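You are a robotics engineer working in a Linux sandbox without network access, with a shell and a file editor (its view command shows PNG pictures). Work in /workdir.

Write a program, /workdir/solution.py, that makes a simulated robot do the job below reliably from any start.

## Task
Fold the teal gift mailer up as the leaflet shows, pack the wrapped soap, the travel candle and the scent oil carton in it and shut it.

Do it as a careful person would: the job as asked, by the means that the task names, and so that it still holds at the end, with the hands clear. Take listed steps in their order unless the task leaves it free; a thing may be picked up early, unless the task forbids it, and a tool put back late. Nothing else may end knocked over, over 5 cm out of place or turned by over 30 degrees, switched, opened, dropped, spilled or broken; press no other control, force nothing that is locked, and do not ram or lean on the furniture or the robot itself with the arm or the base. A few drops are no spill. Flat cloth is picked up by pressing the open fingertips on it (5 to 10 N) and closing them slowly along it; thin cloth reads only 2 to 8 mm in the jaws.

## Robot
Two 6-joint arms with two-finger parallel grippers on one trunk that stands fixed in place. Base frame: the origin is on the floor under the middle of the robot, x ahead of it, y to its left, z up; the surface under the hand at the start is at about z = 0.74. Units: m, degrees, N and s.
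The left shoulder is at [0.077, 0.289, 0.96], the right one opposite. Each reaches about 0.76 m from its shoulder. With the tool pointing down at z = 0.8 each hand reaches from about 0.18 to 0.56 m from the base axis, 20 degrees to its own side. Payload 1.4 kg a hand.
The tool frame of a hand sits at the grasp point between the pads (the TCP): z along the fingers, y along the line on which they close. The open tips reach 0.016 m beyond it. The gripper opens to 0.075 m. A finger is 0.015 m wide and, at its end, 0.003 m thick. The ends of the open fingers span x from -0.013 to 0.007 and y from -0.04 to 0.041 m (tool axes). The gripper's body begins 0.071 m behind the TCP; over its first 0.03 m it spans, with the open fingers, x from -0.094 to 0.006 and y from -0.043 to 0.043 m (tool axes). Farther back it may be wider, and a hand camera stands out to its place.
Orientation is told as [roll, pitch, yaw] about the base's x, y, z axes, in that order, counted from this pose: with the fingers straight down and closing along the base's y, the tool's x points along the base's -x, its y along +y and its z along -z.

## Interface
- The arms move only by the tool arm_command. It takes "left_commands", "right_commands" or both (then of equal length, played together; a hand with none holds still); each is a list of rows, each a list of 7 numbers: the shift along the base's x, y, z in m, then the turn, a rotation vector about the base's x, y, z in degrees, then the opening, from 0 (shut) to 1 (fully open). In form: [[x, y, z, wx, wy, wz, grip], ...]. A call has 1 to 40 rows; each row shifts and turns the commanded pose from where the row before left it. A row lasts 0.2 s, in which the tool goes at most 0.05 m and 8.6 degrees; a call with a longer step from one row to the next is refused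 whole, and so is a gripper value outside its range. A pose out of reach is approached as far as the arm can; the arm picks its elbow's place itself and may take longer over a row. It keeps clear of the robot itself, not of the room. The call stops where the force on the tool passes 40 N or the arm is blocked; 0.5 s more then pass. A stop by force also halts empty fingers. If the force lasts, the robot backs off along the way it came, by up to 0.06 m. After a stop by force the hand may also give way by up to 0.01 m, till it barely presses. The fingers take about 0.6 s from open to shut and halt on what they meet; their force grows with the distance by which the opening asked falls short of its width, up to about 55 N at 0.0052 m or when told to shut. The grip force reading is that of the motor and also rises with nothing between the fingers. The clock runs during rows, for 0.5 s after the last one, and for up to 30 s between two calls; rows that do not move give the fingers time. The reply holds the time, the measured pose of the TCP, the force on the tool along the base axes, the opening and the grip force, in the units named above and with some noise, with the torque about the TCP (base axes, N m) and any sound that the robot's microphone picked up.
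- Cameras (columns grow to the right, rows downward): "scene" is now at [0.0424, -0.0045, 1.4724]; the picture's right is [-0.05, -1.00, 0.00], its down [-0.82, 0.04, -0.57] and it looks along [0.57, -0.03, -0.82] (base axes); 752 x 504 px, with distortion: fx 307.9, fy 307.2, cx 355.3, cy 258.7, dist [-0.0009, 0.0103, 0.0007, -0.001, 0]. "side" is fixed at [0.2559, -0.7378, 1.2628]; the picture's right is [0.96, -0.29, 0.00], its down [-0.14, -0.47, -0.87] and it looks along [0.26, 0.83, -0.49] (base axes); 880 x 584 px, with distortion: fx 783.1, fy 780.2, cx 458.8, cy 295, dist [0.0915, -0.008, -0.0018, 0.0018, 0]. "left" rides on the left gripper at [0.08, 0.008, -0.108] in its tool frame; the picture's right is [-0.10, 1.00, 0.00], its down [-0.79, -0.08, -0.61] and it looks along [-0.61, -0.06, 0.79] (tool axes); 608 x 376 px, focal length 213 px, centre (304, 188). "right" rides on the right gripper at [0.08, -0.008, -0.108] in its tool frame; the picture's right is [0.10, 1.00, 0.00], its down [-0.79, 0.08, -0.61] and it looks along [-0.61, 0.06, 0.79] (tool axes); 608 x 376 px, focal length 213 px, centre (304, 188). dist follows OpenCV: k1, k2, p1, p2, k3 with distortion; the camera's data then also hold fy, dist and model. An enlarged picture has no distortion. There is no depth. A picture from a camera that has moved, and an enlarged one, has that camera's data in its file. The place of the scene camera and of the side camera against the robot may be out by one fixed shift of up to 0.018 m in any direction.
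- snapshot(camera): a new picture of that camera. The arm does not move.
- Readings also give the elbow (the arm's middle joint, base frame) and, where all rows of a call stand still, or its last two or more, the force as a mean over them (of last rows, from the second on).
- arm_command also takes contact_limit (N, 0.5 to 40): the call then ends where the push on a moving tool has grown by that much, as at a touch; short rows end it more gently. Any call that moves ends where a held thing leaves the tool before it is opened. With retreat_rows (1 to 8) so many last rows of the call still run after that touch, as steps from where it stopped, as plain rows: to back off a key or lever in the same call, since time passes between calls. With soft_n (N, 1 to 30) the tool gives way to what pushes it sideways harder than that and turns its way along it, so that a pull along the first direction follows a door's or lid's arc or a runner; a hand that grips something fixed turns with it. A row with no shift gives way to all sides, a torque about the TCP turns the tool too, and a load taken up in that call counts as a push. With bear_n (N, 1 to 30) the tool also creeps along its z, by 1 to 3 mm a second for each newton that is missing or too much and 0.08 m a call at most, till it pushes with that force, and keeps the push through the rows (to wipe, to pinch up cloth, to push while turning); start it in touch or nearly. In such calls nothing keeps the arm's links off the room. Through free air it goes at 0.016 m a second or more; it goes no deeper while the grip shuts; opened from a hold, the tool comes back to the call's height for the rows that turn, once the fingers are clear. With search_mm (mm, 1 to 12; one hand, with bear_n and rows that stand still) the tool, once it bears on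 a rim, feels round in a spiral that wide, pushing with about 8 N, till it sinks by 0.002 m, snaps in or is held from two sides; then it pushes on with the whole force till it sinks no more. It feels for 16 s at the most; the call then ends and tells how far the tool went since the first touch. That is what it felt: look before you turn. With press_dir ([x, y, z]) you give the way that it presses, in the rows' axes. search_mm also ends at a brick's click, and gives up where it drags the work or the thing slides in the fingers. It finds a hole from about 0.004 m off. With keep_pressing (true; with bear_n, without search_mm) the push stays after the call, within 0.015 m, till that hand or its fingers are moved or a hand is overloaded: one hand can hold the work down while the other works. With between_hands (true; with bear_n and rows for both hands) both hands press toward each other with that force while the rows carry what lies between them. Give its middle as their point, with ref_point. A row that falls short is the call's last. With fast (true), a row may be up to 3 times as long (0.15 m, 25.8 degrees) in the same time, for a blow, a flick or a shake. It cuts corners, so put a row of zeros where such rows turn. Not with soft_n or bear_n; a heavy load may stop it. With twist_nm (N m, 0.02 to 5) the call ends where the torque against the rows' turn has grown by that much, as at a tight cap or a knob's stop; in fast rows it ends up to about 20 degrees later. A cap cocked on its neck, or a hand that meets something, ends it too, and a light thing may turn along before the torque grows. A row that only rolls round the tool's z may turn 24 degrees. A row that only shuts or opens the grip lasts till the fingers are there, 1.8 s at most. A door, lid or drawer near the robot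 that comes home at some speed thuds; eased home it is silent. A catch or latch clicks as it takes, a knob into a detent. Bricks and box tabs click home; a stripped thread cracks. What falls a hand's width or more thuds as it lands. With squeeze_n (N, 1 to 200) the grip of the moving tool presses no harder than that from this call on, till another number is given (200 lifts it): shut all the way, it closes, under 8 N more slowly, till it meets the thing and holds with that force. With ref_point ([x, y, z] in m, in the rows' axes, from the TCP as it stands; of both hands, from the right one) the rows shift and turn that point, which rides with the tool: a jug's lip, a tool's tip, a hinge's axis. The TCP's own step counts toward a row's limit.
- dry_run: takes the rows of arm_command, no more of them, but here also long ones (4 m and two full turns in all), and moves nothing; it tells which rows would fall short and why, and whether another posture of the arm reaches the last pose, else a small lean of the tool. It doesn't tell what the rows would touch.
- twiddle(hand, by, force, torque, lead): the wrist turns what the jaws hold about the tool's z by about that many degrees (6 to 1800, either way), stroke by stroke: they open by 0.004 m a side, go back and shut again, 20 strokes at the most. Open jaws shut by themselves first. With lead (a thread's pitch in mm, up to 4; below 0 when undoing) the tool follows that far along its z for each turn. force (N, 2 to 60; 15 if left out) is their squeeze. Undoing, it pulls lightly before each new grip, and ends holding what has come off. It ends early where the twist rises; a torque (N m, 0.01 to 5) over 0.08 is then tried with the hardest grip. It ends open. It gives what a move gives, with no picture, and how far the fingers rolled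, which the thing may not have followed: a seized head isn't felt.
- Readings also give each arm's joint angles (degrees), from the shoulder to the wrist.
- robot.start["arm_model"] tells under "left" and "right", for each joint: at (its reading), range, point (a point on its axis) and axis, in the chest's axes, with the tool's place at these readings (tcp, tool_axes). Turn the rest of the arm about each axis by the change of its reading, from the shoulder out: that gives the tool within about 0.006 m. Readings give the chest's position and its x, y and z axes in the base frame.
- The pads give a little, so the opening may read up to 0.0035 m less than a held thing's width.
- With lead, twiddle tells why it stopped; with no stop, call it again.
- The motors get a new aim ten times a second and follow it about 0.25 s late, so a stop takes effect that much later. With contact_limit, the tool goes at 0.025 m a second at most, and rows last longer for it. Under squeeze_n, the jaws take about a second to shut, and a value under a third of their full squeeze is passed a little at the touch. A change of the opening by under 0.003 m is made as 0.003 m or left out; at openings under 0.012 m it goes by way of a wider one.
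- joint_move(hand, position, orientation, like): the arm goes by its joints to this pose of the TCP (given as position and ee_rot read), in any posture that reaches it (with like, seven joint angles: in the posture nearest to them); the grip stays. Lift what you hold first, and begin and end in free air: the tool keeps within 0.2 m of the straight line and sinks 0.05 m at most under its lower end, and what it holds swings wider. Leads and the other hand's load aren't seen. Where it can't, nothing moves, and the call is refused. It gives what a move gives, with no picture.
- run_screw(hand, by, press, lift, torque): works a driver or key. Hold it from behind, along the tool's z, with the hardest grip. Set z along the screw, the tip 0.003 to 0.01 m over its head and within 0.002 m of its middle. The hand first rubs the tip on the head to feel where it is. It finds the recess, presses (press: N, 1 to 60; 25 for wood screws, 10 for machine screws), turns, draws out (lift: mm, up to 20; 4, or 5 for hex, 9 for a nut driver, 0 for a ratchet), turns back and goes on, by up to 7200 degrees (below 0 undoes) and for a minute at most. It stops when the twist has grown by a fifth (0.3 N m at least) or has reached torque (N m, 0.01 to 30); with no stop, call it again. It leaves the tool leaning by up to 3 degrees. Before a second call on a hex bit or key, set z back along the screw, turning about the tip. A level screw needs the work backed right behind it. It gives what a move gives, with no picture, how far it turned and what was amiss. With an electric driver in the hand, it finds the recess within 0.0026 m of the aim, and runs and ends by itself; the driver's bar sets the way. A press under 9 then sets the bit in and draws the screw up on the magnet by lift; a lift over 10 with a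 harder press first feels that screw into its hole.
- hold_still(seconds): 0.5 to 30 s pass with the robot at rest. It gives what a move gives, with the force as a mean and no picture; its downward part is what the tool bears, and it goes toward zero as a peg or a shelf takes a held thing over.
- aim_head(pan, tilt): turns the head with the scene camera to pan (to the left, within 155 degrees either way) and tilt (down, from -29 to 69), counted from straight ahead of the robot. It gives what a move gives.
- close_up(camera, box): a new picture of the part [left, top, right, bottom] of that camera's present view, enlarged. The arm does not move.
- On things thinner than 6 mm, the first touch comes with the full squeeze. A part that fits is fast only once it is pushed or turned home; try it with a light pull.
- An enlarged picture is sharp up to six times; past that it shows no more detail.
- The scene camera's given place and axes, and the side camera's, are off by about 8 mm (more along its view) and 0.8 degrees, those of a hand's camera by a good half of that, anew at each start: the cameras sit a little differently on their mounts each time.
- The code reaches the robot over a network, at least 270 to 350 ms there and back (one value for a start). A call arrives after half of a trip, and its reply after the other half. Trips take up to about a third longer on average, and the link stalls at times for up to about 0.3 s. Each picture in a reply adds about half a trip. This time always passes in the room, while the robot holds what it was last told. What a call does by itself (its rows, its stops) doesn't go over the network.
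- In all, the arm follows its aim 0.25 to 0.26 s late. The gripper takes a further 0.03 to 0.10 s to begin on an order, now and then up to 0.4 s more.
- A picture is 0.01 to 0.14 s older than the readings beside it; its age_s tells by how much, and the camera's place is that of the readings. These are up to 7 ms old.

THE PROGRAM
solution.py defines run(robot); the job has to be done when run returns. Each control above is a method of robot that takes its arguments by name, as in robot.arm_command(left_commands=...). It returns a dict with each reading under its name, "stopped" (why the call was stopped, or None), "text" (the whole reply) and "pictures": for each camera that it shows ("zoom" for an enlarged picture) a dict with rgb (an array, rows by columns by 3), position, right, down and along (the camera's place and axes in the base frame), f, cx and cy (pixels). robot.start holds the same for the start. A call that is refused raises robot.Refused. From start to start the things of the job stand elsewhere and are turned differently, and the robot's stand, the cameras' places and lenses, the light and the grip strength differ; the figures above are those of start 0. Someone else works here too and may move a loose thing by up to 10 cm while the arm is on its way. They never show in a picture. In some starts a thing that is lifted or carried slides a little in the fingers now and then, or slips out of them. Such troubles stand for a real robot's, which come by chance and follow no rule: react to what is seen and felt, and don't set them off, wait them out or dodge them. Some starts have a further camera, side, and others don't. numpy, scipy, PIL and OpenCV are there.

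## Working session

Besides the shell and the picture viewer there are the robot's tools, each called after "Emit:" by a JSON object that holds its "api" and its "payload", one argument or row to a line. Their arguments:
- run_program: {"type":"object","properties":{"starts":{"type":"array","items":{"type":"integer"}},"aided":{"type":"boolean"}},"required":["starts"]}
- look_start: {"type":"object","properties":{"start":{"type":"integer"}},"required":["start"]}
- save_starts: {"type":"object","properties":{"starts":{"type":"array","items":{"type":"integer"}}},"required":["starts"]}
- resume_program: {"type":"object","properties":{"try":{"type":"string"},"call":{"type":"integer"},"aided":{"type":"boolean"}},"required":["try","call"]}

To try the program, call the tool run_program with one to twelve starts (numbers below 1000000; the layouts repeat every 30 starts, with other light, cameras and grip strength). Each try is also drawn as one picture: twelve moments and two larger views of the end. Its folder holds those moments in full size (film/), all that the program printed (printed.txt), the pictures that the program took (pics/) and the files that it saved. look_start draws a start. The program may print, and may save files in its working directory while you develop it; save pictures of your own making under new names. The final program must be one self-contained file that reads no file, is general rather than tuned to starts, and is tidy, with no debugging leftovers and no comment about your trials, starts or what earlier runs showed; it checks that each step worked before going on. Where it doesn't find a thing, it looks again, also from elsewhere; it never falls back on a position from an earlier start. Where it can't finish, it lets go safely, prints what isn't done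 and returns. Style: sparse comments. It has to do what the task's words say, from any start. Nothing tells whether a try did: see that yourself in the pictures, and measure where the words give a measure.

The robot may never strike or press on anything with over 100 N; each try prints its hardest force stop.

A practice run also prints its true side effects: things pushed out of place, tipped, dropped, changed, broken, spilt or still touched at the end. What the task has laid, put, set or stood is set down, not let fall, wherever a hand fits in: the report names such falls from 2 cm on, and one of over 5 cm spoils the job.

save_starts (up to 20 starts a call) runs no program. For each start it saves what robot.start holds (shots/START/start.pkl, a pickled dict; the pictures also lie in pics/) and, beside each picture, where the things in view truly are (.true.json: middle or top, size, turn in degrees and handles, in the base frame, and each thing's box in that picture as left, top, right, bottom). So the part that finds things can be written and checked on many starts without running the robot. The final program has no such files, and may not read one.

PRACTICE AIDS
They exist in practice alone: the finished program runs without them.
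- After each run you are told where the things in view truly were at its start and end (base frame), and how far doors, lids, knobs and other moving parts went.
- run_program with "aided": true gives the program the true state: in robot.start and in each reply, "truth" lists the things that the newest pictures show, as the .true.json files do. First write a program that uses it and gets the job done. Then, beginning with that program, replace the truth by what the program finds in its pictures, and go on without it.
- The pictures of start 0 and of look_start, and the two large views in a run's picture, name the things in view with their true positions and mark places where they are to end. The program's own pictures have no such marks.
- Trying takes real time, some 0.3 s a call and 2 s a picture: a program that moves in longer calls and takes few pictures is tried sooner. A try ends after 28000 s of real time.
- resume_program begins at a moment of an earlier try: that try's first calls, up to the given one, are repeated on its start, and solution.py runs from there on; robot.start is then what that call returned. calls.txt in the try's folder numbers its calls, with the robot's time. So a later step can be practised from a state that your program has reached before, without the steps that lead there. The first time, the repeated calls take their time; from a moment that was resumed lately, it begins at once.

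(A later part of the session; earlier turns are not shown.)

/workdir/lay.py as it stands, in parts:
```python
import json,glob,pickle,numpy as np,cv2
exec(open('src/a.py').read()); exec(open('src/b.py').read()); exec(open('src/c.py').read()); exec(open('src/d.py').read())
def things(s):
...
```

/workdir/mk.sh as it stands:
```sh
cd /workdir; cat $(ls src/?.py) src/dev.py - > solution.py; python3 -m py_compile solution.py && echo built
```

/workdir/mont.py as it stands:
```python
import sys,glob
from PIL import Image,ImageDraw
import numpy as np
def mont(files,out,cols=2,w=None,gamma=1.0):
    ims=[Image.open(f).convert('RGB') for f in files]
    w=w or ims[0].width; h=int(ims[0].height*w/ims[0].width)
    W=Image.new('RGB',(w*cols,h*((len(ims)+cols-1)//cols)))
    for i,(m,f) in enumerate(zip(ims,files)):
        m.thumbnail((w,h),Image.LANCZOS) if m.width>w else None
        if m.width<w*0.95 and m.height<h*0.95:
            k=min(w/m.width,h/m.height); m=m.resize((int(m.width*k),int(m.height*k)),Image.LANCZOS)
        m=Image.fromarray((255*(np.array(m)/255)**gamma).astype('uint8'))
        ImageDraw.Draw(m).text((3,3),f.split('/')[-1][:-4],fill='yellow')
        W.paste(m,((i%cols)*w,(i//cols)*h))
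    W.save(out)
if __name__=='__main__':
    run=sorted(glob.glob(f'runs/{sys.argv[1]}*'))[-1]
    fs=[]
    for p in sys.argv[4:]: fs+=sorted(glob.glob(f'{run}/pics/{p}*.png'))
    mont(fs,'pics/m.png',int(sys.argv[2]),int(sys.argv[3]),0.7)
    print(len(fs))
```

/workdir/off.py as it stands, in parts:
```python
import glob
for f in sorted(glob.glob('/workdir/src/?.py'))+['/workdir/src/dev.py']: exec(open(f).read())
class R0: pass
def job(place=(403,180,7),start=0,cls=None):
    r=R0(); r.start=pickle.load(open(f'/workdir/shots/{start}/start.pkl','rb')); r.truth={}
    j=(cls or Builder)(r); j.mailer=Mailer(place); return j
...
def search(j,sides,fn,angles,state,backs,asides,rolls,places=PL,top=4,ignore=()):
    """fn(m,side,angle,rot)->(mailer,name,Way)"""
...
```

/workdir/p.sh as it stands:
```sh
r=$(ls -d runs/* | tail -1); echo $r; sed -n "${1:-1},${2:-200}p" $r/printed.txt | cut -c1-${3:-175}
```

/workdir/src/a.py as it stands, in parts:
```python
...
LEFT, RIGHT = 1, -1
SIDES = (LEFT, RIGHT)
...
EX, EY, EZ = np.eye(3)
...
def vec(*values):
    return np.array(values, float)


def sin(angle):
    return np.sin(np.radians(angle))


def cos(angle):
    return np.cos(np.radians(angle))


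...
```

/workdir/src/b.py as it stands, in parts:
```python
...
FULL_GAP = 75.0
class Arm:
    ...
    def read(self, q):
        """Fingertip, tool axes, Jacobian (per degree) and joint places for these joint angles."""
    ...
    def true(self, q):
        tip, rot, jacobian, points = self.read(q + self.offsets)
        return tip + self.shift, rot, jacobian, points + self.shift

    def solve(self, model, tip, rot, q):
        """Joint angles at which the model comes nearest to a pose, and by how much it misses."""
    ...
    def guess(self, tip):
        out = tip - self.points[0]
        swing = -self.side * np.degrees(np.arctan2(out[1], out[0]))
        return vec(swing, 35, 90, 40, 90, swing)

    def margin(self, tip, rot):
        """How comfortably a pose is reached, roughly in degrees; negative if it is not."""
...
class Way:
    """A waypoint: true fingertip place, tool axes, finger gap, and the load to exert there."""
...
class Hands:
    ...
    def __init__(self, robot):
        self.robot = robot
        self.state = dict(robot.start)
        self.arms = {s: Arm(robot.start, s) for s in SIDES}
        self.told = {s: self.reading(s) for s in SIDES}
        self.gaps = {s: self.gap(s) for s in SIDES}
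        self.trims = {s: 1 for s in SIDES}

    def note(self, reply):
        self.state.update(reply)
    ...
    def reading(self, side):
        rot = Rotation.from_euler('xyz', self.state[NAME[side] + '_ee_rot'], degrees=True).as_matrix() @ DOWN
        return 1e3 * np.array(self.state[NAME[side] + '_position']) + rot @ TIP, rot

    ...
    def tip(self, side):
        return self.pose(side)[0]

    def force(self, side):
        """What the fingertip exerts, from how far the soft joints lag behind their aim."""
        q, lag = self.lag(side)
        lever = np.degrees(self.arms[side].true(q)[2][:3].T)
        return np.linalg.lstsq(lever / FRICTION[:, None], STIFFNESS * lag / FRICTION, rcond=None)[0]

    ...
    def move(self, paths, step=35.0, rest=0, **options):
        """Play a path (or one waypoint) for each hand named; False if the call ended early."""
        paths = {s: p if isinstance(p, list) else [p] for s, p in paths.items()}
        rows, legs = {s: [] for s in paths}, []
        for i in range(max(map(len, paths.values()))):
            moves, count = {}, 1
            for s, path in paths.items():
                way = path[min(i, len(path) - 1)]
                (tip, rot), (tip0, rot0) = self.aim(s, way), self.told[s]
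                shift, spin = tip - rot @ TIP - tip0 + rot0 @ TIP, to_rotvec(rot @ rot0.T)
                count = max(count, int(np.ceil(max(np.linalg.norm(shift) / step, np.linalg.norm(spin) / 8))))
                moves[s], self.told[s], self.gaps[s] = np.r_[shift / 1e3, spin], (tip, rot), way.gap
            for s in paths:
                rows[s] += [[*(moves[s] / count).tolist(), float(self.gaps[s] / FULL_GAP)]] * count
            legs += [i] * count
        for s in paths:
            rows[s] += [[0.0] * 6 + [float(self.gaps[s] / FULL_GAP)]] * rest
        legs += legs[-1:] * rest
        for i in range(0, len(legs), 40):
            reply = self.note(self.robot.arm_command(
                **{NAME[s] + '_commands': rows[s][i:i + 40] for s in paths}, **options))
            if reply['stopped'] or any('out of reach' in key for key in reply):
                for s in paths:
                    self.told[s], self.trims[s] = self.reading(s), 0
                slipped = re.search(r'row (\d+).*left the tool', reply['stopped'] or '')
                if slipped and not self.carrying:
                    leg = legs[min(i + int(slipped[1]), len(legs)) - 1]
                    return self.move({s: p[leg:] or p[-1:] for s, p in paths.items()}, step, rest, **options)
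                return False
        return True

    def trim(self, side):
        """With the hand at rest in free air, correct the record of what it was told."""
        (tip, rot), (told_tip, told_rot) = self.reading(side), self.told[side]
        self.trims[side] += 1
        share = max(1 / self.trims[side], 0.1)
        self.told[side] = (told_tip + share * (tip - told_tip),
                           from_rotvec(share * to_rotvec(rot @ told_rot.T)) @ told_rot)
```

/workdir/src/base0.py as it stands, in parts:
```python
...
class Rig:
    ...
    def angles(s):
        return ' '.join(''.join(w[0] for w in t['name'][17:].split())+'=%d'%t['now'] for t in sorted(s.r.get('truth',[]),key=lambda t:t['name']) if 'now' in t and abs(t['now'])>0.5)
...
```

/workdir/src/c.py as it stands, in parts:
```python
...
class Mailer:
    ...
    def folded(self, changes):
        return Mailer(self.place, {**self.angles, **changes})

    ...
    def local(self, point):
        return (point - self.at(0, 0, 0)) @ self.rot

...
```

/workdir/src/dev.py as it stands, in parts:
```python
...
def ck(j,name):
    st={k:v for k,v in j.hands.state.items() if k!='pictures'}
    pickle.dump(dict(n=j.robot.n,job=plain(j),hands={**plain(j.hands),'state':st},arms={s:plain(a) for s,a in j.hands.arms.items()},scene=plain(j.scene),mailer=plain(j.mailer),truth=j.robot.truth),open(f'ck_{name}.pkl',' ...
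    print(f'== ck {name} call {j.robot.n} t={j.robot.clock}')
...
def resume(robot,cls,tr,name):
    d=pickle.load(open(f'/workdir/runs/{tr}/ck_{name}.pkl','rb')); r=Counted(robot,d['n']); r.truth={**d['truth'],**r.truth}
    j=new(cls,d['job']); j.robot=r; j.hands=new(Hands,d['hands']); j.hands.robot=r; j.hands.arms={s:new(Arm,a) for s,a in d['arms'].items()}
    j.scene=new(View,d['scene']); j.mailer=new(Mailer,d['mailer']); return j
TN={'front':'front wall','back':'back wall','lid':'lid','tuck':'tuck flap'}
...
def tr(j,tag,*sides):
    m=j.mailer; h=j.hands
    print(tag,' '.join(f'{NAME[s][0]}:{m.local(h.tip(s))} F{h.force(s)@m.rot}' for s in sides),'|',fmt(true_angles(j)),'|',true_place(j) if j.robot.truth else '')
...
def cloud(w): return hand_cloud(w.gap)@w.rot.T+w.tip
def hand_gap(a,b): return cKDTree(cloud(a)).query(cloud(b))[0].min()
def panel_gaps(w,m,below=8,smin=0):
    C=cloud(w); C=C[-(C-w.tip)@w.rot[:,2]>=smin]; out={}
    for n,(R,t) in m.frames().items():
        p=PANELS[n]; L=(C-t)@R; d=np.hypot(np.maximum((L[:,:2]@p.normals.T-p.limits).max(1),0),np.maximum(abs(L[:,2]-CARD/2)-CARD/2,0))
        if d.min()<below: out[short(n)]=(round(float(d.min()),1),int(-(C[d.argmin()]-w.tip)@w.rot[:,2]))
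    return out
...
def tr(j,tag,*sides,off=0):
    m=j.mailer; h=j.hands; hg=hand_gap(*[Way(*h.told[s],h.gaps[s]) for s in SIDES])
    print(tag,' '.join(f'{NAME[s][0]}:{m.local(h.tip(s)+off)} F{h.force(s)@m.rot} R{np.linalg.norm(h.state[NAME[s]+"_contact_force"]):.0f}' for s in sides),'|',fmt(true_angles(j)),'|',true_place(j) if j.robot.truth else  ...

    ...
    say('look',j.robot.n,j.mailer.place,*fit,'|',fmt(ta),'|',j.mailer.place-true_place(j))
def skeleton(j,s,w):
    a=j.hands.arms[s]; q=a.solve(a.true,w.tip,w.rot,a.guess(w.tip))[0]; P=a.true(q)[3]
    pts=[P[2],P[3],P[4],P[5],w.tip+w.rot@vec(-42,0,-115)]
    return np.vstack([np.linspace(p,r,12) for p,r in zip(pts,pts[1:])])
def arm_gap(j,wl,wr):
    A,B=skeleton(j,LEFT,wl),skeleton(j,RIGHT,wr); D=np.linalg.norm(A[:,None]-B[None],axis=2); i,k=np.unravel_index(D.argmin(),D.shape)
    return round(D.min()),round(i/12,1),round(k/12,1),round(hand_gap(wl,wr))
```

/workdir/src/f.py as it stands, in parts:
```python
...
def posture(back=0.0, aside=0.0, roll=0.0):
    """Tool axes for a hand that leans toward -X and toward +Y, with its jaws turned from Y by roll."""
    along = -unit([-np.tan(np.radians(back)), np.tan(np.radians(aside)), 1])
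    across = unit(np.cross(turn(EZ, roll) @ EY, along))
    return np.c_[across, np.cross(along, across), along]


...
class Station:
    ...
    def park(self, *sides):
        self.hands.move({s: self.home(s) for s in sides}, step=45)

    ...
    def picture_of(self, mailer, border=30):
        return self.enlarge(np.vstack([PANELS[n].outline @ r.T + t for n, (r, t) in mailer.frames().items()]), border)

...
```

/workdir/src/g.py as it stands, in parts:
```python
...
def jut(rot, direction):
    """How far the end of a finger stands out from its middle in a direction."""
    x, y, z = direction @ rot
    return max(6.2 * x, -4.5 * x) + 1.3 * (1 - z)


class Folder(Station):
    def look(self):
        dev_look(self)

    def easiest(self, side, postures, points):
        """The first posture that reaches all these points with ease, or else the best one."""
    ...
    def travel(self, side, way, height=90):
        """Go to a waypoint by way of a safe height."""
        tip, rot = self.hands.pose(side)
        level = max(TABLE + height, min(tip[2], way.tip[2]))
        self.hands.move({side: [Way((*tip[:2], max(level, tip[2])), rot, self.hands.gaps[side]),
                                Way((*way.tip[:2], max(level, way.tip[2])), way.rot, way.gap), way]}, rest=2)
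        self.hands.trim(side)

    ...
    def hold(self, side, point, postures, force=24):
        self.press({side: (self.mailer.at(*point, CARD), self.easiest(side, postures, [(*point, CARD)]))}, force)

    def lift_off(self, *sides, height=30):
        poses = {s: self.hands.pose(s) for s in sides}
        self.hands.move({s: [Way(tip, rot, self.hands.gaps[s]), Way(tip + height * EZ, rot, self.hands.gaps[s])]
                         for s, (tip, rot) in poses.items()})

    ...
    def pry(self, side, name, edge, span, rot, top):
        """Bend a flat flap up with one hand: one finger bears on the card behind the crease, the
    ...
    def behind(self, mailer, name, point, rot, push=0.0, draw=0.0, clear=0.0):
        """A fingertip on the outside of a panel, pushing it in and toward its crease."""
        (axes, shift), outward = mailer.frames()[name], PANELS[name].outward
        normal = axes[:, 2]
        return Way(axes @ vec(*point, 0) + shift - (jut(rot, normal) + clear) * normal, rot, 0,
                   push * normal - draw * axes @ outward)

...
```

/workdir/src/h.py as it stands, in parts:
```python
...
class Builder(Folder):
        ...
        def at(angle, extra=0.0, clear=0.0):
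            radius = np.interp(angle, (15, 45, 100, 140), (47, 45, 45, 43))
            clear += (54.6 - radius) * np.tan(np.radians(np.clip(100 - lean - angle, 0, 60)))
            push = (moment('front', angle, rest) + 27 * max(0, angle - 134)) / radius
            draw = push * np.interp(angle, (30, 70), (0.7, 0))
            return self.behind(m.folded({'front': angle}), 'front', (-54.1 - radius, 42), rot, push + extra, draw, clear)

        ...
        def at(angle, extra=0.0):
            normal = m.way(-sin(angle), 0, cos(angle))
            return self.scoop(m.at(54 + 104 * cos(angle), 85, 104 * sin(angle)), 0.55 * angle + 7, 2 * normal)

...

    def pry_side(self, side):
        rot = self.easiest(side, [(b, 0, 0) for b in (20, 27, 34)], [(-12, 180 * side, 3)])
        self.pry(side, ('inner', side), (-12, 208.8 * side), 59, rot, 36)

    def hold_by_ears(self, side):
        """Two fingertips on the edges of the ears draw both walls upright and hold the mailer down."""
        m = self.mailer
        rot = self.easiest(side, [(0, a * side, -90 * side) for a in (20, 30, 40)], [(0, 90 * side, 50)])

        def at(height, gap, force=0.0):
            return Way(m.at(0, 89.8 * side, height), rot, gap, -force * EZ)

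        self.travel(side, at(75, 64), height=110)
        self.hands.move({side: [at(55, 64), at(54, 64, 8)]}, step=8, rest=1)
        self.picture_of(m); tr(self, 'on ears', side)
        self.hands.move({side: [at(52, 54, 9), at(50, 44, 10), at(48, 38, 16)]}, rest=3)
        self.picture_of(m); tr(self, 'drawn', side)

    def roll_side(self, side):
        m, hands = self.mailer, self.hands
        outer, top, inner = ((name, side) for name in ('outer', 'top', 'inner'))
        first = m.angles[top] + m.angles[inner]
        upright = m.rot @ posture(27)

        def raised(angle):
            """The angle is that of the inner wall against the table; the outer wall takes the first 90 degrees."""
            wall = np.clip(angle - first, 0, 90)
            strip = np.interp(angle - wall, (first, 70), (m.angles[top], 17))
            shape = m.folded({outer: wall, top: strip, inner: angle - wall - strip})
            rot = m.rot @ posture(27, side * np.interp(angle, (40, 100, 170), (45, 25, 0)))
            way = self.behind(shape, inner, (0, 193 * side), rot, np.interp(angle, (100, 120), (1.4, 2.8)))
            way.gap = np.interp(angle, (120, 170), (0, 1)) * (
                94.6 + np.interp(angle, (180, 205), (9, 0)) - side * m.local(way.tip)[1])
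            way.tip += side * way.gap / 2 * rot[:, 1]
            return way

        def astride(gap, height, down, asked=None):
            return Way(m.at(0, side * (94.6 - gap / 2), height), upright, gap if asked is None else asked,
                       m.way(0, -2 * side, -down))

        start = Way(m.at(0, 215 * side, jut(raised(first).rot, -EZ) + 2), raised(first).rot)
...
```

View /workdir/pics/b.png

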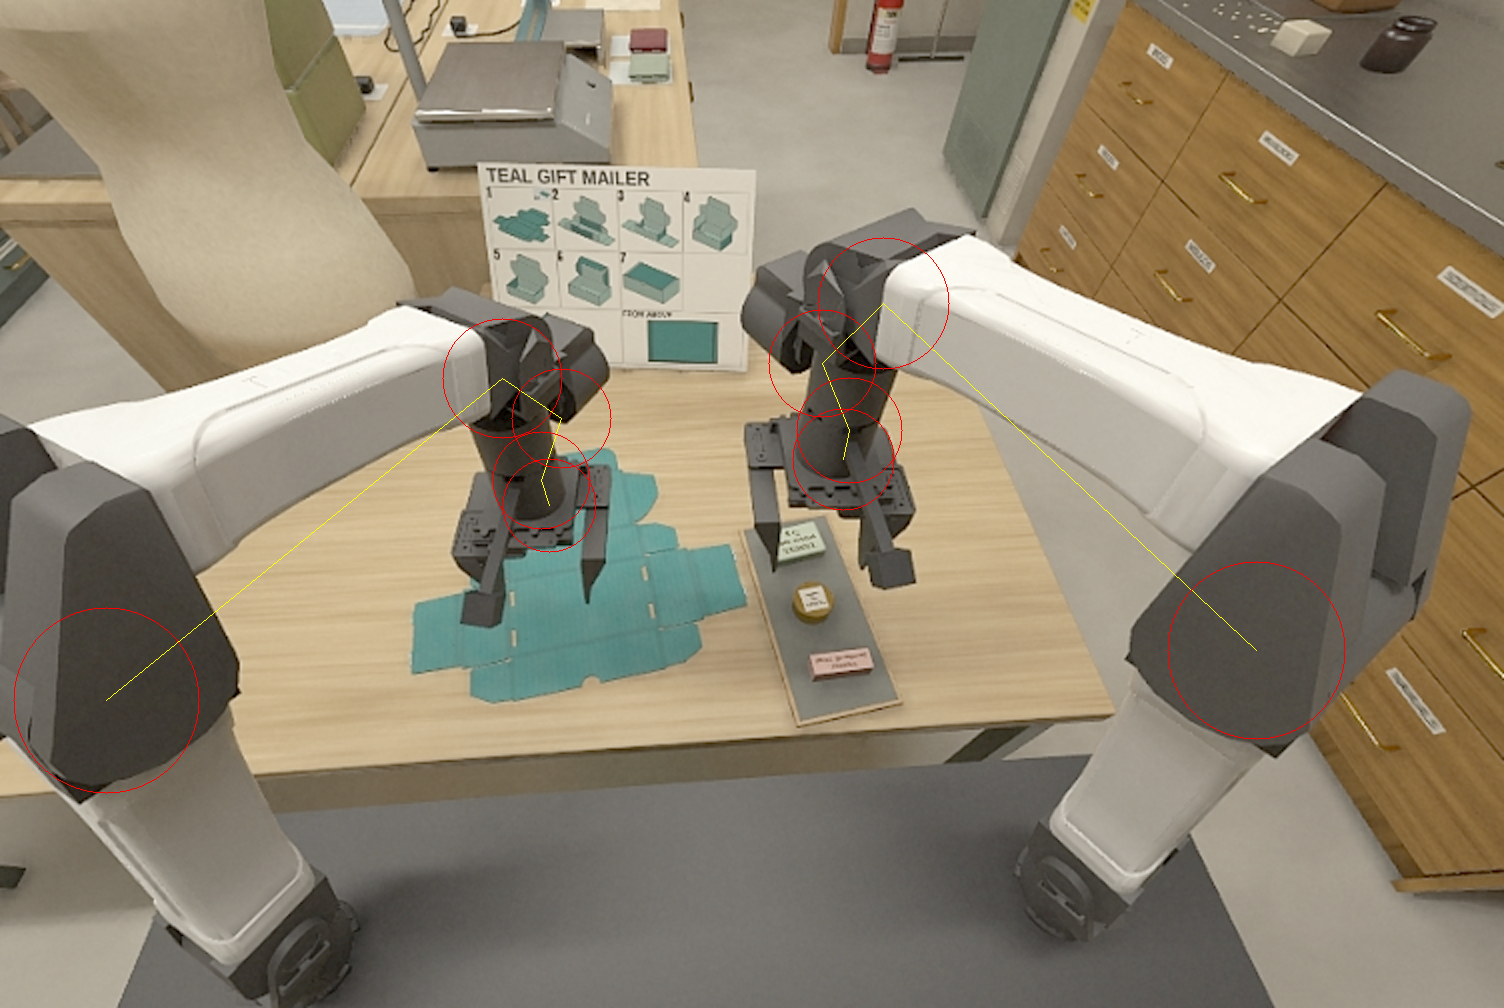

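```bash
cd /workdir && python3 - <<'E'
d=open('src/dev.py').read()
d=d[:d.index('def skeleton')]+'''def skeleton(j,s,w):
    a=j.hands.arms[s]; q=a.solve(a.true,w.tip,w.rot,a.guess(w.tip))[0]; _,_,J,P=a.true(q); ax=J[3:].T
    seg=[(P[2]+30*EZ,P[3]),(P[3]-25*ax[3],P[3]+25*ax[3]),(P[3],P[4]),(P[4]-40*ax[4],P[4]+25*ax[4]),(P[5],w.tip+w.rot@vec(-42,0,-125))]
    return np.vstack([np.linspace(p,r,10) for p,r in seg])
def arm_gap(j,wl,wr):
    A,B=skeleton(j,LEFT,wl),skeleton(j,RIGHT,wr); D=np.linalg.norm(A[:,None]-B[None],axis=2)-76; i,k=np.unravel_index(D.argmin(),D.shape)
    x=min(cKDTree(A).query(cloud(wr))[0].min(),cKDTree(B).query(cloud(wl))[0].min())-38
    return f'{D.min():.0f}({i/10:.1f},{k/10:.1f})/{x:.0f}/{hand_gap(wl,wr):.0f}'
'''
open('src/dev.py','w').write(d)
E
cat > /tmp/t1.py <<'E'
from off import *
j=job((410,182,6)); m=j.mailer
side=RIGHT
outer, top, inner = ((name, side) for name in ('outer', 'top', 'inner')); first=22
def raised(angle,back=27):
    wall = np.clip(angle - first, 0, 90)
    strip = np.interp(angle - wall, (first, 70), (0, 17))
    shape = m.folded({outer: wall, top: strip, inner: angle - wall - strip})
    rot = m.rot @ posture(back, side * np.interp(angle, (40, 100, 170), (45, 25, 0)))
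    way = j.behind(shape, inner, (0, 193 * side), rot, np.interp(angle, (100, 120), (1.4, 2.8)))
    way.gap = np.interp(angle, (120, 170), (0, 1)) * (94.6 + np.interp(angle, (180, 205), (9, 0)) - side * m.local(way.tip)[1])
    way.tip += side * way.gap / 2 * rot[:, 1]
    return way
for name,wl in (('ears20',Way(m.at(0,90,48),m.rot@posture(0,20,-90),38)),('ears35',Way(m.at(0,90,48),m.rot@posture(0,35,-90),38)),('base',Way(m.at(5,55,3),m.rot@posture(27,10,0)))):
    print(name,[arm_gap(j,wl,raised(a)) for a in (100,130,150,170,185,205)])
E
python3 - < /tmp/t1.py
```

```text
ears20 ['146(1.0,3.0)/150/124', '80(1.0,3.0)/106/80', '57(1.0,3.0)/91/69', '42(1.0,3.0)/71/58', '43(1.0,3.0)/67/57', '45(1.0,3.0)/55/59']
ears35 ['193(1.0,3.0)/177/150', '127(1.0,3.0)/131/106', '102(1.0,3.0)/115/95', '85(1.0,3.0)/96/85', '85(1.0,3.0)/89/84', '85(1.0,3.0)/79/86']
base ['146(3.9,4.9)/125/125', '92(3.9,3.0)/83/94', '65(3.9,3.0)/74/79', '42(3.9,3.0)/66/62', '35(3.9,3.0)/61/59', '26(3.9,3.0)/54/59']
```

```bash
cd /workdir
python3 - <<'E'
b=open('src/b.py').read()
old=b[b.index("            if reply['stopped'] or any("):b.index('    def trim(self')]
new='''            if reply['stopped'] or any('out of reach' in key for key in reply):
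                for s in SIDES if reply['stopped'] else paths:
                    self.told[s], self.trims[s] = self.reading(s), 0
                slipped = re.search(r'row (\\d+).*left the tool', reply['stopped'] or '')
                if not slipped or self.carrying:
                    return False
                leg = legs[min(i + int(slipped[1]), len(legs)) - 1]
                return self.move({s: paths.get(s, [])[leg:] or self.goals[s] for s in self.goals}, step, rest, **options)
        return True

'''
b=b.replace(old,new).replace("        rows, legs = {s: [] for s in paths}, []\n","        self.goals.update({s: path[-1] for s, path in paths.items()})\n        rows, legs = {s: [] for s in paths}, []\n")
b=b.replace("        self.trims = {s: 1 for s in SIDES}\n","        self.trims = {s: 1 for s in SIDES}\n        self.goals = {}\n")
open('src/b.py','w').write(b)
d=open('src/dev.py').read().replace("j.hands.robot=r;","j.hands.robot=r; vars(j.hands).setdefault('goals',{});").replace("'state':st}","'state':st,'goals':{s:vars(w) for s,w in j.hands.goals.items()}}").replace("    j.scene=new(View","    j.hands.goals={s:new(Way,w) for s,w in j.hands.goals.items()}\n    j.scene=new(View")
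open('src/dev.py','w').write(d)
h=open('src/h.py').read()
h=h[:h.index('    def pry_side(self')]+'''    def pry_side(self, side):
        rot = self.easiest(side, [(b, 0, 0) for b in (27, 34)], [(-10, 180 * side, 3)])
        self.pry(side, ('inner', side), (-10, 208.8 * side), 66, rot, 29)

    def square_walls(self, side):
        """Two fingertips on the edges of a pair of ears draw the front and back wall upright."""
        m = self.mailer
        rot = self.easiest(side, [(0, a * side, -90 * side) for a in (10, 18, 25)], [(0, 90 * side, 50)])

        def at(height, gap, force=0.0):
            return Way(m.at(0, 89.8 * side, height), rot, gap, -force * EZ)

        self.travel(side, at(75, 64), height=110)
        self.hands.move({side: [at(55, 64), at(54, 64, 8), at(52, 54, 9), at(50, 44, 10), at(47, 34, 10), at(43, 24, 10)]}, step=8, rest=2)
        self.picture_of(m); tr(self, 'drawn', side)
        self.hands.move({side: [at(50, 24), at(110, 24)]}, step=20)

    def roll_side(self, side):
        m, hands = self.mailer, self.hands
        outer, top, inner = ((name, side) for name in ('outer', 'top', 'inner'))
        self.hold(-side, (5, -58 * side), [(b, -15 * side, 0) for b in (27, 35, 42)], 16)
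        self.look()
        first = m.angles[top] + m.angles[inner]
        upright = m.rot @ posture(27)

        def raised(angle):
            """The angle is that of the inner wall against the table; the outer wall takes the first 90 degrees."""
            wall = np.clip(angle - first, 0, 90)
            strip = min(angle - wall, 90)
            shape = m.folded({outer: wall, top: strip, inner: angle - wall - strip})
            rot = m.rot @ posture(27, side * np.interp(angle, (40, 100, 170), (45, 25, 0)))
            way = self.behind(shape, inner, (0, 193 * side), rot, np.interp(angle, (100, 120), (1.4, 2.8)))
            way.gap = np.interp(angle, (120, 170), (0, 1)) * (
                94.6 + np.interp(angle, (180, 205), (9, 0)) - side * m.local(way.tip)[1])
            way.tip += side * way.gap / 2 * rot[:, 1]
            return way

        def astride(gap, height, down, asked=None):
            return Way(m.at(0, side * (94.6 - gap / 2), height), upright, gap if asked is None else asked,
                       m.way(0, -1 * side, -down))

        start = Way(m.at(0, 215 * side, jut(raised(first).rot, -EZ) + 1.5), raised(first).rot)
        self.travel(side, start)
        hands.move({side: Way(start.tip - m.way(0, 18 * side, 0), start.rot)}, step=10)
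        for a, b in ((first + 8, 110), (120, 150), (160, 180), (190, 205)):
            hands.move({side: [raised(a) for a in np.linspace(a, b, int((b - a) / 10) + 1)]}, step=15)
            self.picture_of(m); tr(self, f'rolled {b} gap {hands.gap(side):.0f}', side)
        for gap, height, down in ((36, 29, 3), (26, 22, 3), (18, 18, 3), (12, 17, 3)):
            hands.move({side: astride(gap, height, down)}, step=6)
            self.picture_of(m); tr(self, f'gap {gap} z {height}: {hands.gap(side):.1f}', side)
        hands.move({side: astride(9, 15, 6, 0)}, squeeze_n=25, rest=6)
        self.picture_of(m); tr(self, f'pinched gap {hands.gap(side):.1f}', *SIDES)
        ck(self, 'pinched')
        hands.move({side: [astride(*step) for step in ((19, 18, 0), (28, 24, 0), (40, 36, 0), (52, 60, 0), (60, 90, 0))]},
                   step=10, squeeze_n=200)
        self.lift_off(-side, height=70)
'''
open('src/h.py','w').write(h)
E
sh mk.sh <<'E'
def run(robot):
    j=resume(robot,Builder,'037_start0','ears'); h=j.hands; m=j.mailer
    for k in range(3):
        j.pry_side(RIGHT); j.park(RIGHT); j.look()
        if m.angles['inner',RIGHT]+m.angles['top',RIGHT]>8: break
    else: return
    ck(j,'priedR')
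    j.square_walls(LEFT); j.park(LEFT); j.look(); ck(j,'squared')
    j.roll_side(RIGHT); j.park(*SIDES); j.look(); ck(j,'sideR')
E
```

```text
built
```

Emit:
{"api": "resume_program", "payload": {
  "try": "037_start0",
  "call": 139,
  "aided": true
}}

```text
start 0: the program crashed; ended at 365 s after 5 calls; force stops 0; side effects: gift mailer right roll is still touched; gift mailer right inner is still touched; gift mailer right front ear is still touched; picture: runs/038_start0/film.png
truly, at the start (base frame, m): teal gift mailer middle [0.413, 0.13, 0.741], turned -81.0 degrees; wrapped soap middle [0.474, -0.154, 0.759], turned 101.0 degrees; teal gift mailer inside top [0.417, 0.131, 0.743], turned -81.0 degrees; travel candle middle [0.385, -0.163, 0.761], turned 98.0 degrees; scent oil carton middle [0.302, -0.182, 0.761], turned 93.0 degrees; teal gift mailer front wall middle [0.332, 0.117, 0.741], turned to 0.0 degrees (shut 90.0, open 0.0); teal gift mailer left front ear middle [0.316, 0.23, 0.741], turned to -0.0 degrees (shut 90.0, open 0.0); teal gift mailer right front ear middle [0.351, 0.005, 0.741], turned to -0.0 degrees (shut 90.0, open 0.0); teal gift mailer left outer wall middle [0.394, 0.249, 0.741], turned to -0.0 degrees (shut 90.0, open 0.0); teal gift mailer right outer wall middle [0.431, 0.01, 0.741], turned to -0.0 degrees (shut 90.0, open 0.0); teal gift mailer left wall top middle [0.389, 0.28, 0.741], turned to 0.0 degrees (shut 90.0, open 0.0); gift goods board middle [0.385, -0.167, 0.744], turned 98.0 degrees; teal gift mailer back wall middle [0.493, 0.143, 0.741], turned to -0.0 degrees (shut 90.0, open 0.0); teal gift mailer right wall top middle [0.436, -0.02, 0.741], turned to 0.0 degrees (shut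 90.0, open 0.0); teal gift mailer left inner wall middle [0.385, 0.31, 0.741], turned to 0.0 degrees (shut 90.0, open 0.0); teal gift mailer left back ear middle [0.474, 0.254, 0.741], turned to 0.0 degrees (shut 90.0, open 0.0)
truly, at the end (base frame, m): teal gift mailer middle [0.401, 0.165, 0.742], turned -84.0 degrees; wrapped soap middle [0.474, -0.154, 0.759], turned 101.0 degrees; teal gift mailer inside top [0.405, 0.166, 0.743], turned -84.0 degrees; travel candle middle [0.385, -0.163, 0.761], turned 98.0 degrees; teal gift mailer right inner wall middle [0.419, -0.011, 0.757], turned to 30.9 degrees (shut 90.0, open 0.0); teal gift mailer right wall top middle [0.417, 0.014, 0.742], turned to 3.6 degrees (shut 90.0, open 0.0); teal gift mailer right outer wall middle [0.413, 0.045, 0.741], turned to -0.1 degrees (shut 90.0, open 0.0); teal gift mailer right front ear middle [0.372, 0.071, 0.773], turned to 87.8 degrees (shut 90.0, open 0.0); teal gift mailer right back ear middle [0.45, 0.078, 0.774], turned to 85.7 degrees (shut 90.0, open 0.0); teal gift mailer right lid wing middle [0.498, 0.073, 0.845], turned to 0.1 degrees (shut 90.0, open 0.0); gift goods board middle [0.385, -0.167, 0.744], turned 98.0 degrees; teal gift mailer front wall middle [0.339, 0.159, 0.768], turned to 73.5 degrees (shut 90.0, open 0.0); teal gift mailer back wall middle [0.463, 0.172, 0.768], turned to 71.8 degrees (shut 90.0, open 0.0); teal gift mailer lid middle [0.487, 0.174, 0.844], turned to 1.0 degrees (shut 90.0, open 0.0); teal gift mailer left inner wall middle [0.382, 0.346, 0.742], turned to 0.3 degrees (shut 90.0, open 0.0); teal gift mailer tuck flap middle [0.509, 0.177, 0.917], turned to -0.0 degrees (shut 90.0, open 0.0)
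truly, parts that move: teal gift mailer front wall turns from 90 (shut) to 0 (open) degrees: 0 at the start, 0 to 80.5 on the way, 73.5 at the end; teal gift mailer left front ear turns from 90 (shut) to 0 (open) degrees: -0 at the start, -17.2 to 171.9 on the way, 90.1 at the end; teal gift mailer right front ear turns from 90 (shut) to 0 (open) degrees: -0 at the start, -17.2 to 160.3 on the way, 87.8 at the end; teal gift mailer left outer wall turns from 90 (shut) to 0 (open) degrees: -0 at the start, -0 to 1.3 on the way, -0 at the end; teal gift mailer right outer wall turns from 90 (shut) to 0 (open) degrees: -0 at the start, -0.1 to -0 on the way, -0.1 at the end; teal gift mailer left wall top turns from 90 (shut) to 0 (open) degrees: 0 at the start, 0 to 0.4 on the way, 0.4 at the end; teal gift mailer back wall turns from 90 (shut) to 0 (open) degrees: -0 at the start, -0 to 85.2 on the way, 71.8 at the end; teal gift mailer right wall top turns from 90 (shut) to 0 (open) degrees: 0 at the start, 0 to 13.7 on the way, 3.6 at the end
   posture -1 (27, 0, 0) 37.0
pinched r:[ -11.5 -178.8    2.3] F[ -1.3  -3.1 -25.7] R27 | front=74 back=72 Lfrea=90 Lbaea=86 Lwi=12 Rfrea=84 Rbaea=86 | [401. 165.   6.] 
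rocked r:[ -10.1 -173.5   23.2] F[ -0.6  -2.9 -19.7] R23 | front=74 back=72 Lfrea=90 Lbaea=86 Lwi=12 Rfrea=91 Rbaea=86 Rto=14 Rin=21 | [401. 165.   6.] 
Traceback (most recent call last):
  File "solution.py", line 1080, in run
    j.pry_side(RIGHT); j.park(RIGHT); j.look()
    ~~~~~~~~~~^^^^^^^
  File "solution.py", line 942, in pry_side
    self.pry(side, ('inner', side), (-10, 208.8 * side), 66, rot, 29)
    ~~~~~~~~^^^^^^^^^^^^^^^^^^^^^^^^^^^^^^^^^^^^^^^^^^^^^^^^^^^^^^^^^
  File "solution.py", line 795, in pry
    hands.move({side: [rocked(top, 0, span - 1, 12, 0, span + 12)] * 2 + [
    ~~~~~~~~~~^^^^^^^^^^^^^^^^^^^^^^^^^^^^^^^^^^^^^^^^^^^^^^^^^^^^^^^^^^^^
  File "solution.py", line 218, in move
    reply = self.note(self.robot.arm_command(
                      ~~~~~~~~~~~~~~~~~~~~~~^
  File "solution.py", line 1005, in g
    s.n+=1; r=f(**kw); s.clock=r.get('clock',s.clock); s.last=r
              ~^^^^^^
Refused: 1.04 is not a number from 0 to 1
```

```bash
cd /workdir && sh p.sh 1 40 210
```

```text
runs/038_start0
   posture -1 (27, 0, 0) 37.0
pinched r:[ -11.5 -178.8    2.3] F[ -1.3  -3.1 -25.7] R27 | front=74 back=72 Lfrea=90 Lbaea=86 Lwi=12 Rfrea=84 Rbaea=86 | [401. 165.   6.] 
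rocked r:[ -10.1 -173.5   23.2] F[ -0.6  -2.9 -19.7] R23 | front=74 back=72 Lfrea=90 Lbaea=86 Lwi=12 Rfrea=91 Rbaea=86 Rto=14 Rin=21 | [401. 165.   6.] 
Traceback (most recent call last):
  File "solution.py", line 1080, in run
    j.pry_side(RIGHT); j.park(RIGHT); j.look()
    ~~~~~~~~~~^^^^^^^
  File "solution.py", line 942, in pry_side
    self.pry(side, ('inner', side), (-10, 208.8 * side), 66, rot, 29)
    ~~~~~~~~^^^^^^^^^^^^^^^^^^^^^^^^^^^^^^^^^^^^^^^^^^^^^^^^^^^^^^^^^
  File "solution.py", line 795, in pry
    hands.move({side: [rocked(top, 0, span - 1, 12, 0, span + 12)] * 2 + [
    ~~~~~~~~~~^^^^^^^^^^^^^^^^^^^^^^^^^^^^^^^^^^^^^^^^^^^^^^^^^^^^^^^^^^^^
  File "solution.py", line 218, in move
    reply = self.note(self.robot.arm_command(
                      ~~~~~~~~~~~~~~~~~~~~~~^
  File "solution.py", line 1005, in g
    s.n+=1; r=f(**kw); s.clock=r.get('clock',s.clock); s.last=r
              ~^^^^^^
Refused: 1.04 is not a number from 0 to 1
```

```bash
cd /workdir && python3 - <<'E'
b=open('src/b.py').read()
b=b.replace("moves[s], self.told[s], self.gaps[s] = np.r_[shift / 1e3, spin], (tip, rot), way.gap","moves[s], self.told[s], self.gaps[s] = np.r_[shift / 1e3, spin], (tip, rot), np.clip(way.gap, 0, FULL_GAP)")
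open('src/b.py','w').write(b)
h=open('src/h.py').read().replace("(-10, 208.8 * side), 66, rot, 29)","(-10, 208.8 * side), 60, rot, 30)")
h=h[:h.index('    def roll_side(self')]+'''    def rolling(self, side, angle):
        """The finger that rolls a side wall over. The angle is that of the inner wall against the table."""
        m = self.mailer
        outer, top, inner = ((name, side) for name in ('outer', 'top', 'inner'))
        first = m.angles[top] + m.angles[inner]
        wall = np.clip(angle - first - np.interp(angle - first, (0, 30), (0, 15)), 0, 90)
        strip = np.clip(angle - wall - m.angles[inner] - 10, 0, 92)
        shape = m.folded({outer: wall, top: strip, inner: angle - wall - strip})
        reach = np.interp(angle, (60, 110, 205, 232), (38, 14, 14, 38))
        rot = m.rot @ posture(27, side * np.interp(angle, (40, 100, 170), (45, 25, 0)))
        way = self.behind(shape, inner, (0, (155.1 + reach) * side), rot)
        push = np.interp(angle, (100, 125, 205, 232), (1.6, 6, 6, 3.3))
        way.force = push * m.way(0, -side * sin(min(angle, 180)), cos(min(angle, 180)))
        way.gap = np.interp(angle, (110, 145), (0, 1)) * (
            94.6 + np.interp(angle, (175, 205), (8, 0)) - side * m.local(way.tip)[1])
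        way.tip += side * way.gap / 2 * rot[:, 1]
        return shape, way

    def roll_side(self, side):
        m, hands = self.mailer, self.hands
        self.hold(-side, (5, -58 * side), [(b, -15 * side, 0) for b in (27, 35, 42)], 20)
        self.look()
        first = m.angles['top', side] + m.angles['inner', side]

        def astride(gap, height, down, asked=None):
            return Way(m.at(0, side * (94.6 - gap / 2), height), m.rot @ posture(27), gap if asked is None else asked,
                       m.way(0, -1 * side, -down))

        rot = self.rolling(side, first)[1].rot
        start = Way(m.at(0, 215 * side, jut(rot, -EZ) + 1.5), rot)
        self.travel(side, start)
        hands.move({side: Way(start.tip - m.way(0, 18 * side, 0), rot)}, step=10)
        for a, b in ((first + 8, 110), (120, 140), (150, 170), (180, 205), (215, 235)):
            hands.move({side: [self.rolling(side, a)[1] for a in np.linspace(a, b, int((b - a) / 8) + 1)]}, step=15)
            self.picture_of(m); tr(self, f'rolled {b} gap {hands.gap(side):.0f} lag {m.local(self.rolling(side, b)[1].tip) - m.local(hands.tip(side))}', side)
        for gap, height, down in ((22, 20, 3), (12, 17, 3)):
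            hands.move({side: astride(gap, height, down)}, step=6)
            self.picture_of(m); tr(self, f'gap {gap} z {height}: {hands.gap(side):.1f}', side)
        hands.move({side: astride(9, 15, 6, 0)}, squeeze_n=25, rest=6)
        self.picture_of(m); tr(self, f'pinched gap {hands.gap(side):.1f}', *SIDES)
        ck(self, 'pinched')
        hands.move({side: [astride(*step) for step in ((19, 18, 0), (28, 24, 0), (40, 36, 0), (52, 60, 0), (60, 90, 0))]},
                   step=10, squeeze_n=200)
        self.lift_off(-side, height=70)
'''
open('src/h.py','w').write(h)
E
python3 - <<'E'
from off import *
j=job((410,182,6)); j.mailer=j.mailer.folded({'front':82,'back':82,('inner',RIGHT):10,**{(k,s):88 for k in('front ear','back ear') for s in SIDES}}); m=j.mailer
wl=Way(m.at(5,58,5),m.rot@posture(27,15,0))
for a in (18,40,60,85,110,125,140,160,180,205,220,235):
    sh,w=j.rolling(RIGHT,a); print(a,m.local(w.tip),round(w.gap),w.force@m.rot,round(j.hands.arms[RIGHT].margin(w.tip,w.rot)),panel_gaps(w,sh,4),arm_gap(j,wl,w))
E
sh mk.sh <<'E'
def run(robot):
    j=resume(robot,Builder,'037_start0','ears'); h=j.hands; m=j.mailer
    for k in range(3):
        j.pry_side(RIGHT); j.park(RIGHT); j.look()
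        if m.angles['inner',RIGHT]+m.angles['top',RIGHT]>8: break
    else: return
    ck(j,'priedR')
    j.square_walls(LEFT); j.park(LEFT); j.look(); ck(j,'squared')
    j.roll_side(RIGHT); j.park(*SIDES); j.look(); ck(j,'sideR')
E
```

```text
18 [  -0.  -192.6   12.5] 0 [-0.   0.5  1.5] 54 {'Rin': (0.0, 3)} 287(4.9,4.9)/264/239
40 [  -0.  -184.6   39. ] 0 [-0.   1.   1.2] 53 {'Rin': (0.0, 3)} 279(4.9,4.9)/247/225
60 [  -0.  -165.5   68.4] 0 [0.  1.4 0.8] 50 {'Rin': (0.0, 3)} 252(4.9,4.9)/220/201
85 [   0.  -128.1   80.8] 0 [0.  1.6 0.1] 44 {'Rin': (0.0, 2)} 202(3.9,4.9)/180/162
110 [  0.  -95.9  76.9] 0 [ 0.   3.2 -1.1] 40 {'Rin': (0.0, 0)} 143(3.9,3.0)/135/130
125 [  0.4 -89.6  75.4] 7 [-0.   4.9 -3.4] 39 {'Rin': (0.0, 0)} 121(3.9,3.0)/120/115
140 [  0.7 -90.4  72.6] 18 [-0.   3.9 -4.6] 38 {'Rin': (0.0, 0)} 104(3.9,3.0)/113/108
160 [  0.3 -89.4  68.6] 26 [-0.   2.1 -5.6] 36 {'Rin': (0.7, 2)} 78(3.9,3.0)/101/96
180 [ -0.  -87.   62.7] 28 [ 0.  0. -6.] 35 {'Rin': (1.5, 3)} 61(3.9,3.0)/85/88
205 [ -0.  -83.3  53.7] 23 [ 0.  0. -6.] 35 {'Rou': (0.1, 6), 'Rto': (1.3, 6), 'Rin': (1.5, 3)} 54(3.9,3.0)/79/82
220 [ -0.  -78.8  41.3] 32 [ 0.   0.  -4.5] 35 {'Rfrea': (1.8, 3), 'Rou': (0.0, 15), 'Rto': (1.3, 9), 'Rin': (1.5, 3)} 45(3.9,3.0)/71/75
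235 [ -0.  -78.2  26.8] 33 [-0.   0.  -3.3] 35 {'Rfrea': (1.8, 15), 'Rbaea': (2.0, 11), 'Rou': (0.0, 24), 'Rto': (1.3, 27), 'Rin': (1.4, 3)} 41(3.9,3.0)/68/72
built
```

Emit:
{"api": "resume_program", "payload": {
  "try": "037_start0",
  "call": 139,
  "aided": true
}}

```text
start 0: the program ran to its end; ended at 429 s after 38 calls; force stops 0; side effects: gift mailer right inner is still touched; picture: runs/039_start0/film.png
truly, at the start (base frame, m): teal gift mailer middle [0.413, 0.13, 0.741], turned -81.0 degrees; wrapped soap middle [0.474, -0.154, 0.759], turned 101.0 degrees; teal gift mailer inside top [0.417, 0.131, 0.743], turned -81.0 degrees; travel candle middle [0.385, -0.163, 0.761], turned 98.0 degrees; scent oil carton middle [0.302, -0.182, 0.761], turned 93.0 degrees; teal gift mailer front wall middle [0.332, 0.117, 0.741], turned to 0.0 degrees (shut 90.0, open 0.0); teal gift mailer left front ear middle [0.316, 0.23, 0.741], turned to -0.0 degrees (shut 90.0, open 0.0); teal gift mailer right front ear middle [0.351, 0.005, 0.741], turned to -0.0 degrees (shut 90.0, open 0.0); teal gift mailer left outer wall middle [0.394, 0.249, 0.741], turned to -0.0 degrees (shut 90.0, open 0.0); teal gift mailer right outer wall middle [0.431, 0.01, 0.741], turned to -0.0 degrees (shut 90.0, open 0.0); teal gift mailer left wall top middle [0.389, 0.28, 0.741], turned to 0.0 degrees (shut 90.0, open 0.0); gift goods board middle [0.385, -0.167, 0.744], turned 98.0 degrees; teal gift mailer back wall middle [0.493, 0.143, 0.741], turned to -0.0 degrees (shut 90.0, open 0.0); teal gift mailer right wall top middle [0.436, -0.02, 0.741], turned to 0.0 degrees (shut 90.0, open 0.0); teal gift mailer left inner wall middle [0.385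, 0.31, 0.741], turned to 0.0 degrees (shut 90.0, open 0.0); teal gift mailer left back ear middle [0.474, 0.254, 0.741], turned to 0.0 degrees (shut 90.0, open 0.0)
truly, at the end (base frame, m): teal gift mailer middle [0.218, -0.307, 0.797], turned -87.0 degrees; wrapped soap middle [0.474, -0.154, 0.759], turned 101.0 degrees; teal gift mailer inside top [0.223, -0.307, 0.797], turned -87.0 degrees; travel candle middle [0.385, -0.164, 0.761], turned 99.0 degrees; scent oil carton middle [0.302, -0.183, 0.761], turned 93.0 degrees; teal gift mailer right inner wall middle [0.252, -0.436, 0.883], turned to 11.1 degrees (shut 90.0, open 0.0); teal gift mailer right wall top middle [0.241, -0.435, 0.855], turned to 27.2 degrees (shut 90.0, open 0.0); teal gift mailer right front ear middle [0.202, -0.393, 0.853], turned to 83.9 degrees (shut 90.0, open 0.0); teal gift mailer right outer wall middle [0.231, -0.417, 0.832], turned to 40.4 degrees (shut 90.0, open 0.0); teal gift mailer right back ear middle [0.268, -0.393, 0.826], turned to 85.7 degrees (shut 90.0, open 0.0); teal gift mailer right lid wing middle [0.332, -0.39, 0.883], turned to 0.1 degrees (shut 90.0, open 0.0); teal gift mailer front wall middle [0.174, -0.302, 0.843], turned to 80.1 degrees (shut 90.0, open 0.0); teal gift mailer lid middle [0.326, -0.29, 0.865], turned to 0.0 degrees (shut 90.0, open 0.0); teal gift mailer back wall middle [0.283, -0.303, 0.799], turned to 79.8 degrees (shut 90.0, open 0.0); teal gift mailer tuck flap middle [0.366, -0.277, 0.929], turned to 0.0 degrees (shut 90.0, open 0.0); teal gift mailer left front ear middle [0.192, -0.212, 0.822], turned to 86.1 degrees (shut 90.0, open 0.0)
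truly, parts that move: teal gift mailer front wall turns from 90 (shut) to 0 (open) degrees: 0 at the start, 0 to 84 on the way, 80.1 at the end; teal gift mailer left front ear turns from 90 (shut) to 0 (open) degrees: -0 at the start, -0 to 90.1 on the way, 86.1 at the end; teal gift mailer right front ear turns from 90 (shut) to 0 (open) degrees: -0 at the start, -0 to 104.2 on the way, 83.9 at the end; teal gift mailer left outer wall turns from 90 (shut) to 0 (open) degrees: -0 at the start, -0 to -0 on the way, 0 at the end; teal gift mailer right outer wall turns from 90 (shut) to 0 (open) degrees: -0 at the start, -0.1 to 92.5 on the way, 40.4 at the end; teal gift mailer left wall top turns from 90 (shut) to 0 (open) degrees: 0 at the start, 0 to 0.4 on the way, 0.4 at the end; teal gift mailer back wall turns from 90 (shut) to 0 (open) degrees: -0 at the start, -0 to 82.8 on the way, 79.8 at the end; teal gift mailer right wall top turns from 90 (shut) to 0 (open) degrees: 0 at the start, 0 to 73.8 on the way, 27.2 at the end
 [400. 165.   6.] 
look 146 [408.8 185.3   6.6] 0.6 191 | front=74 back=72 Lfrea=90 Lbaea=86 Lwi=12 Rfrea=84 Rbaea=86 Rin=9 | [ 9.8 20.3  0.6]
== ck priedR call 146 t=369.3
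   posture 1 (0, 10, -90) 45.4
  ! 148 arm_command None ['the left forearm leant on something, up to 8 N: ']
drawn l:[-0.1 91.1 46.6] F[  0.5  -0.3 -12.7] R9 | front=84 back=83 Lfrea=87 Lbaea=82 Lwi=12 Rfrea=84 Rbaea=86 Rin=9 | [399. 165.   6.] 
  ! 150 arm_command None ['the left forearm leant on something, up to 7 N: ']
look 152 [408.5 185.3   6.6] 0.6 208 | front=81 back=83 Lfrea=87 Lbaea=82 Lwi=12 Rfrea=84 Rbaea=86 Rin=9 | [ 9.5 20.3  0.6]
== ck squared call 152 t=382.7
   posture 1 (27, 15, 0) 28.4
look 155 [408.2 185.4   6.6] 0.4 158 | front=81 back=83 Lfrea=86 Lbaea=82 Lwi=12 Rfrea=84 Rbaea=86 Rin=9 | [ 9.2 20.4  0.6]
rolled 110 gap 0 lag [  1.1 -10.9  -7.8] r:[ -1.1 -84.8  84.7] F[ 0.3  1.7 -2. ] R3 | front=80 back=83 Lfrea=86 Lbaea=82 Lwi=12 Rfrea=90 Rbaea=90 Rou=90 Rto=8 Rin=19 | [399. 165.   6.] 
rolled 140 gap 18 lag [  1.7 -12.9  -2.8] r:[ -1.  -77.4  75.3] F[-0.2  1.7 -3.9] R8 | front=80 back=82 Lfrea=86 Lbaea=82 Lwi=12 Rfrea=103 Rbaea=108 Rou=92 Rto=33 Rin=29 | [399. 165.   6.] 
rolled 170 gap 26 lag [  1.6 -10.9   1.6] r:[ -1.6 -77.5  64.5] F[-0.5 -0.9 -4.4] R4 | front=80 back=82 Lfrea=86 Lbaea=82 Lwi=12 Rfrea=93 Rbaea=91 Rou=90 Rto=63 Rin=30 | [399. 165.   6.] 
rolled 205 gap 23 lag [ 2.3 -1.6 -8.6] r:[ -2.3 -81.7  62.3] F[ 1.1 -0.  -8.5] R9 | front=80 back=82 Lfrea=86 Lbaea=82 Lwi=12 Rfrea=91 Rbaea=89 Rou=88 Rto=74 Rin=30 | [399. 165.   6.] 
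rolled 235 gap 33 lag [  0.6  -1.2 -35.5] r:[ -0.6 -76.9  62.3] F[  4.7   2.3 -14.2] R16 | front=80 back=82 Lfrea=86 Lbaea=82 Lwi=12 Rfrea=96 Rbaea=92 Rou=91 Rto=72 Rin=26 | [399. 165.   6.] 
gap 22 z 20: 22.9 r:[ -0.7 -79.6  62. ] F[  5.8   3.9 -16.3] R17 | front=80 back=82 Lfrea=86 Lbaea=82 Lwi=12 Rfrea=103 Rbaea=107 Rou=92 Rto=74 Rin=26 | [399. 165.   6.] 
gap 12 z 17: 14.3 r:[  0.4 -82.8  62.9] F[  6.3   4.1 -17.5] R18 | front=80 back=82 Lfrea=86 Lbaea=82 Lwi=12 Rfrea=104 Rbaea=108 Rou=92 Rto=72 Rin=34 | [399. 166.   6.] 
pinched gap 13.0 l:[ 6.7 58.7  4.7] F[ -1.1   0.3 -18.4] R18 r:[  0.5 -83.2  63.1] F[  6.9   4.3 -21.3] R23 | front=80 back=82 Lfrea=86 Lbaea=82 Lwi=12 Rfrea=103 Rbaea=107 Rou=92 Rto=72 Rin=38 | [399. 166.   6.] 
== ck pinched call 173 t=418.0
look 177 [408.2 185.4   6.6] 0.0 0 | front=80 back=80 Lfrea=86 Lbaea=82 Lwi=12 Rfrea=84 Rbaea=86 Rou=40 Rto=27 Rin=11 | [190.2 492.4   3.6]
== ck sideR call 177 t=427.8
```

```bash
cd /workdir && ls runs/039_start0/pics | grep png | tr '\n' ' '; ls runs/039_start0/film; python3 - <<'E'
import glob
from mont import mont
f=sorted(glob.glob('runs/039_start0/pics/*.png'))
mont([f[1]]+f[4:9],'pics/m.png',3,600,0.7)
E
```

```text
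180_zoom.png 188_zoom.png 191_zoom.png 194_zoom.png 198_zoom.png 202_zoom.png 204_zoom.png 206_zoom.png 209_zoom.png 211_zoom.png 213_zoom.png 215_zoom.png 217_zoom.png 221_zoom.png 00_347s.png
01_347s.png
02_366s.png
03_366s.png
04_366s.png
05_387s.png
06_387s.png
07_409s.png
08_409s.png
09_409s.png
10_429s.png
11_429s.png
```

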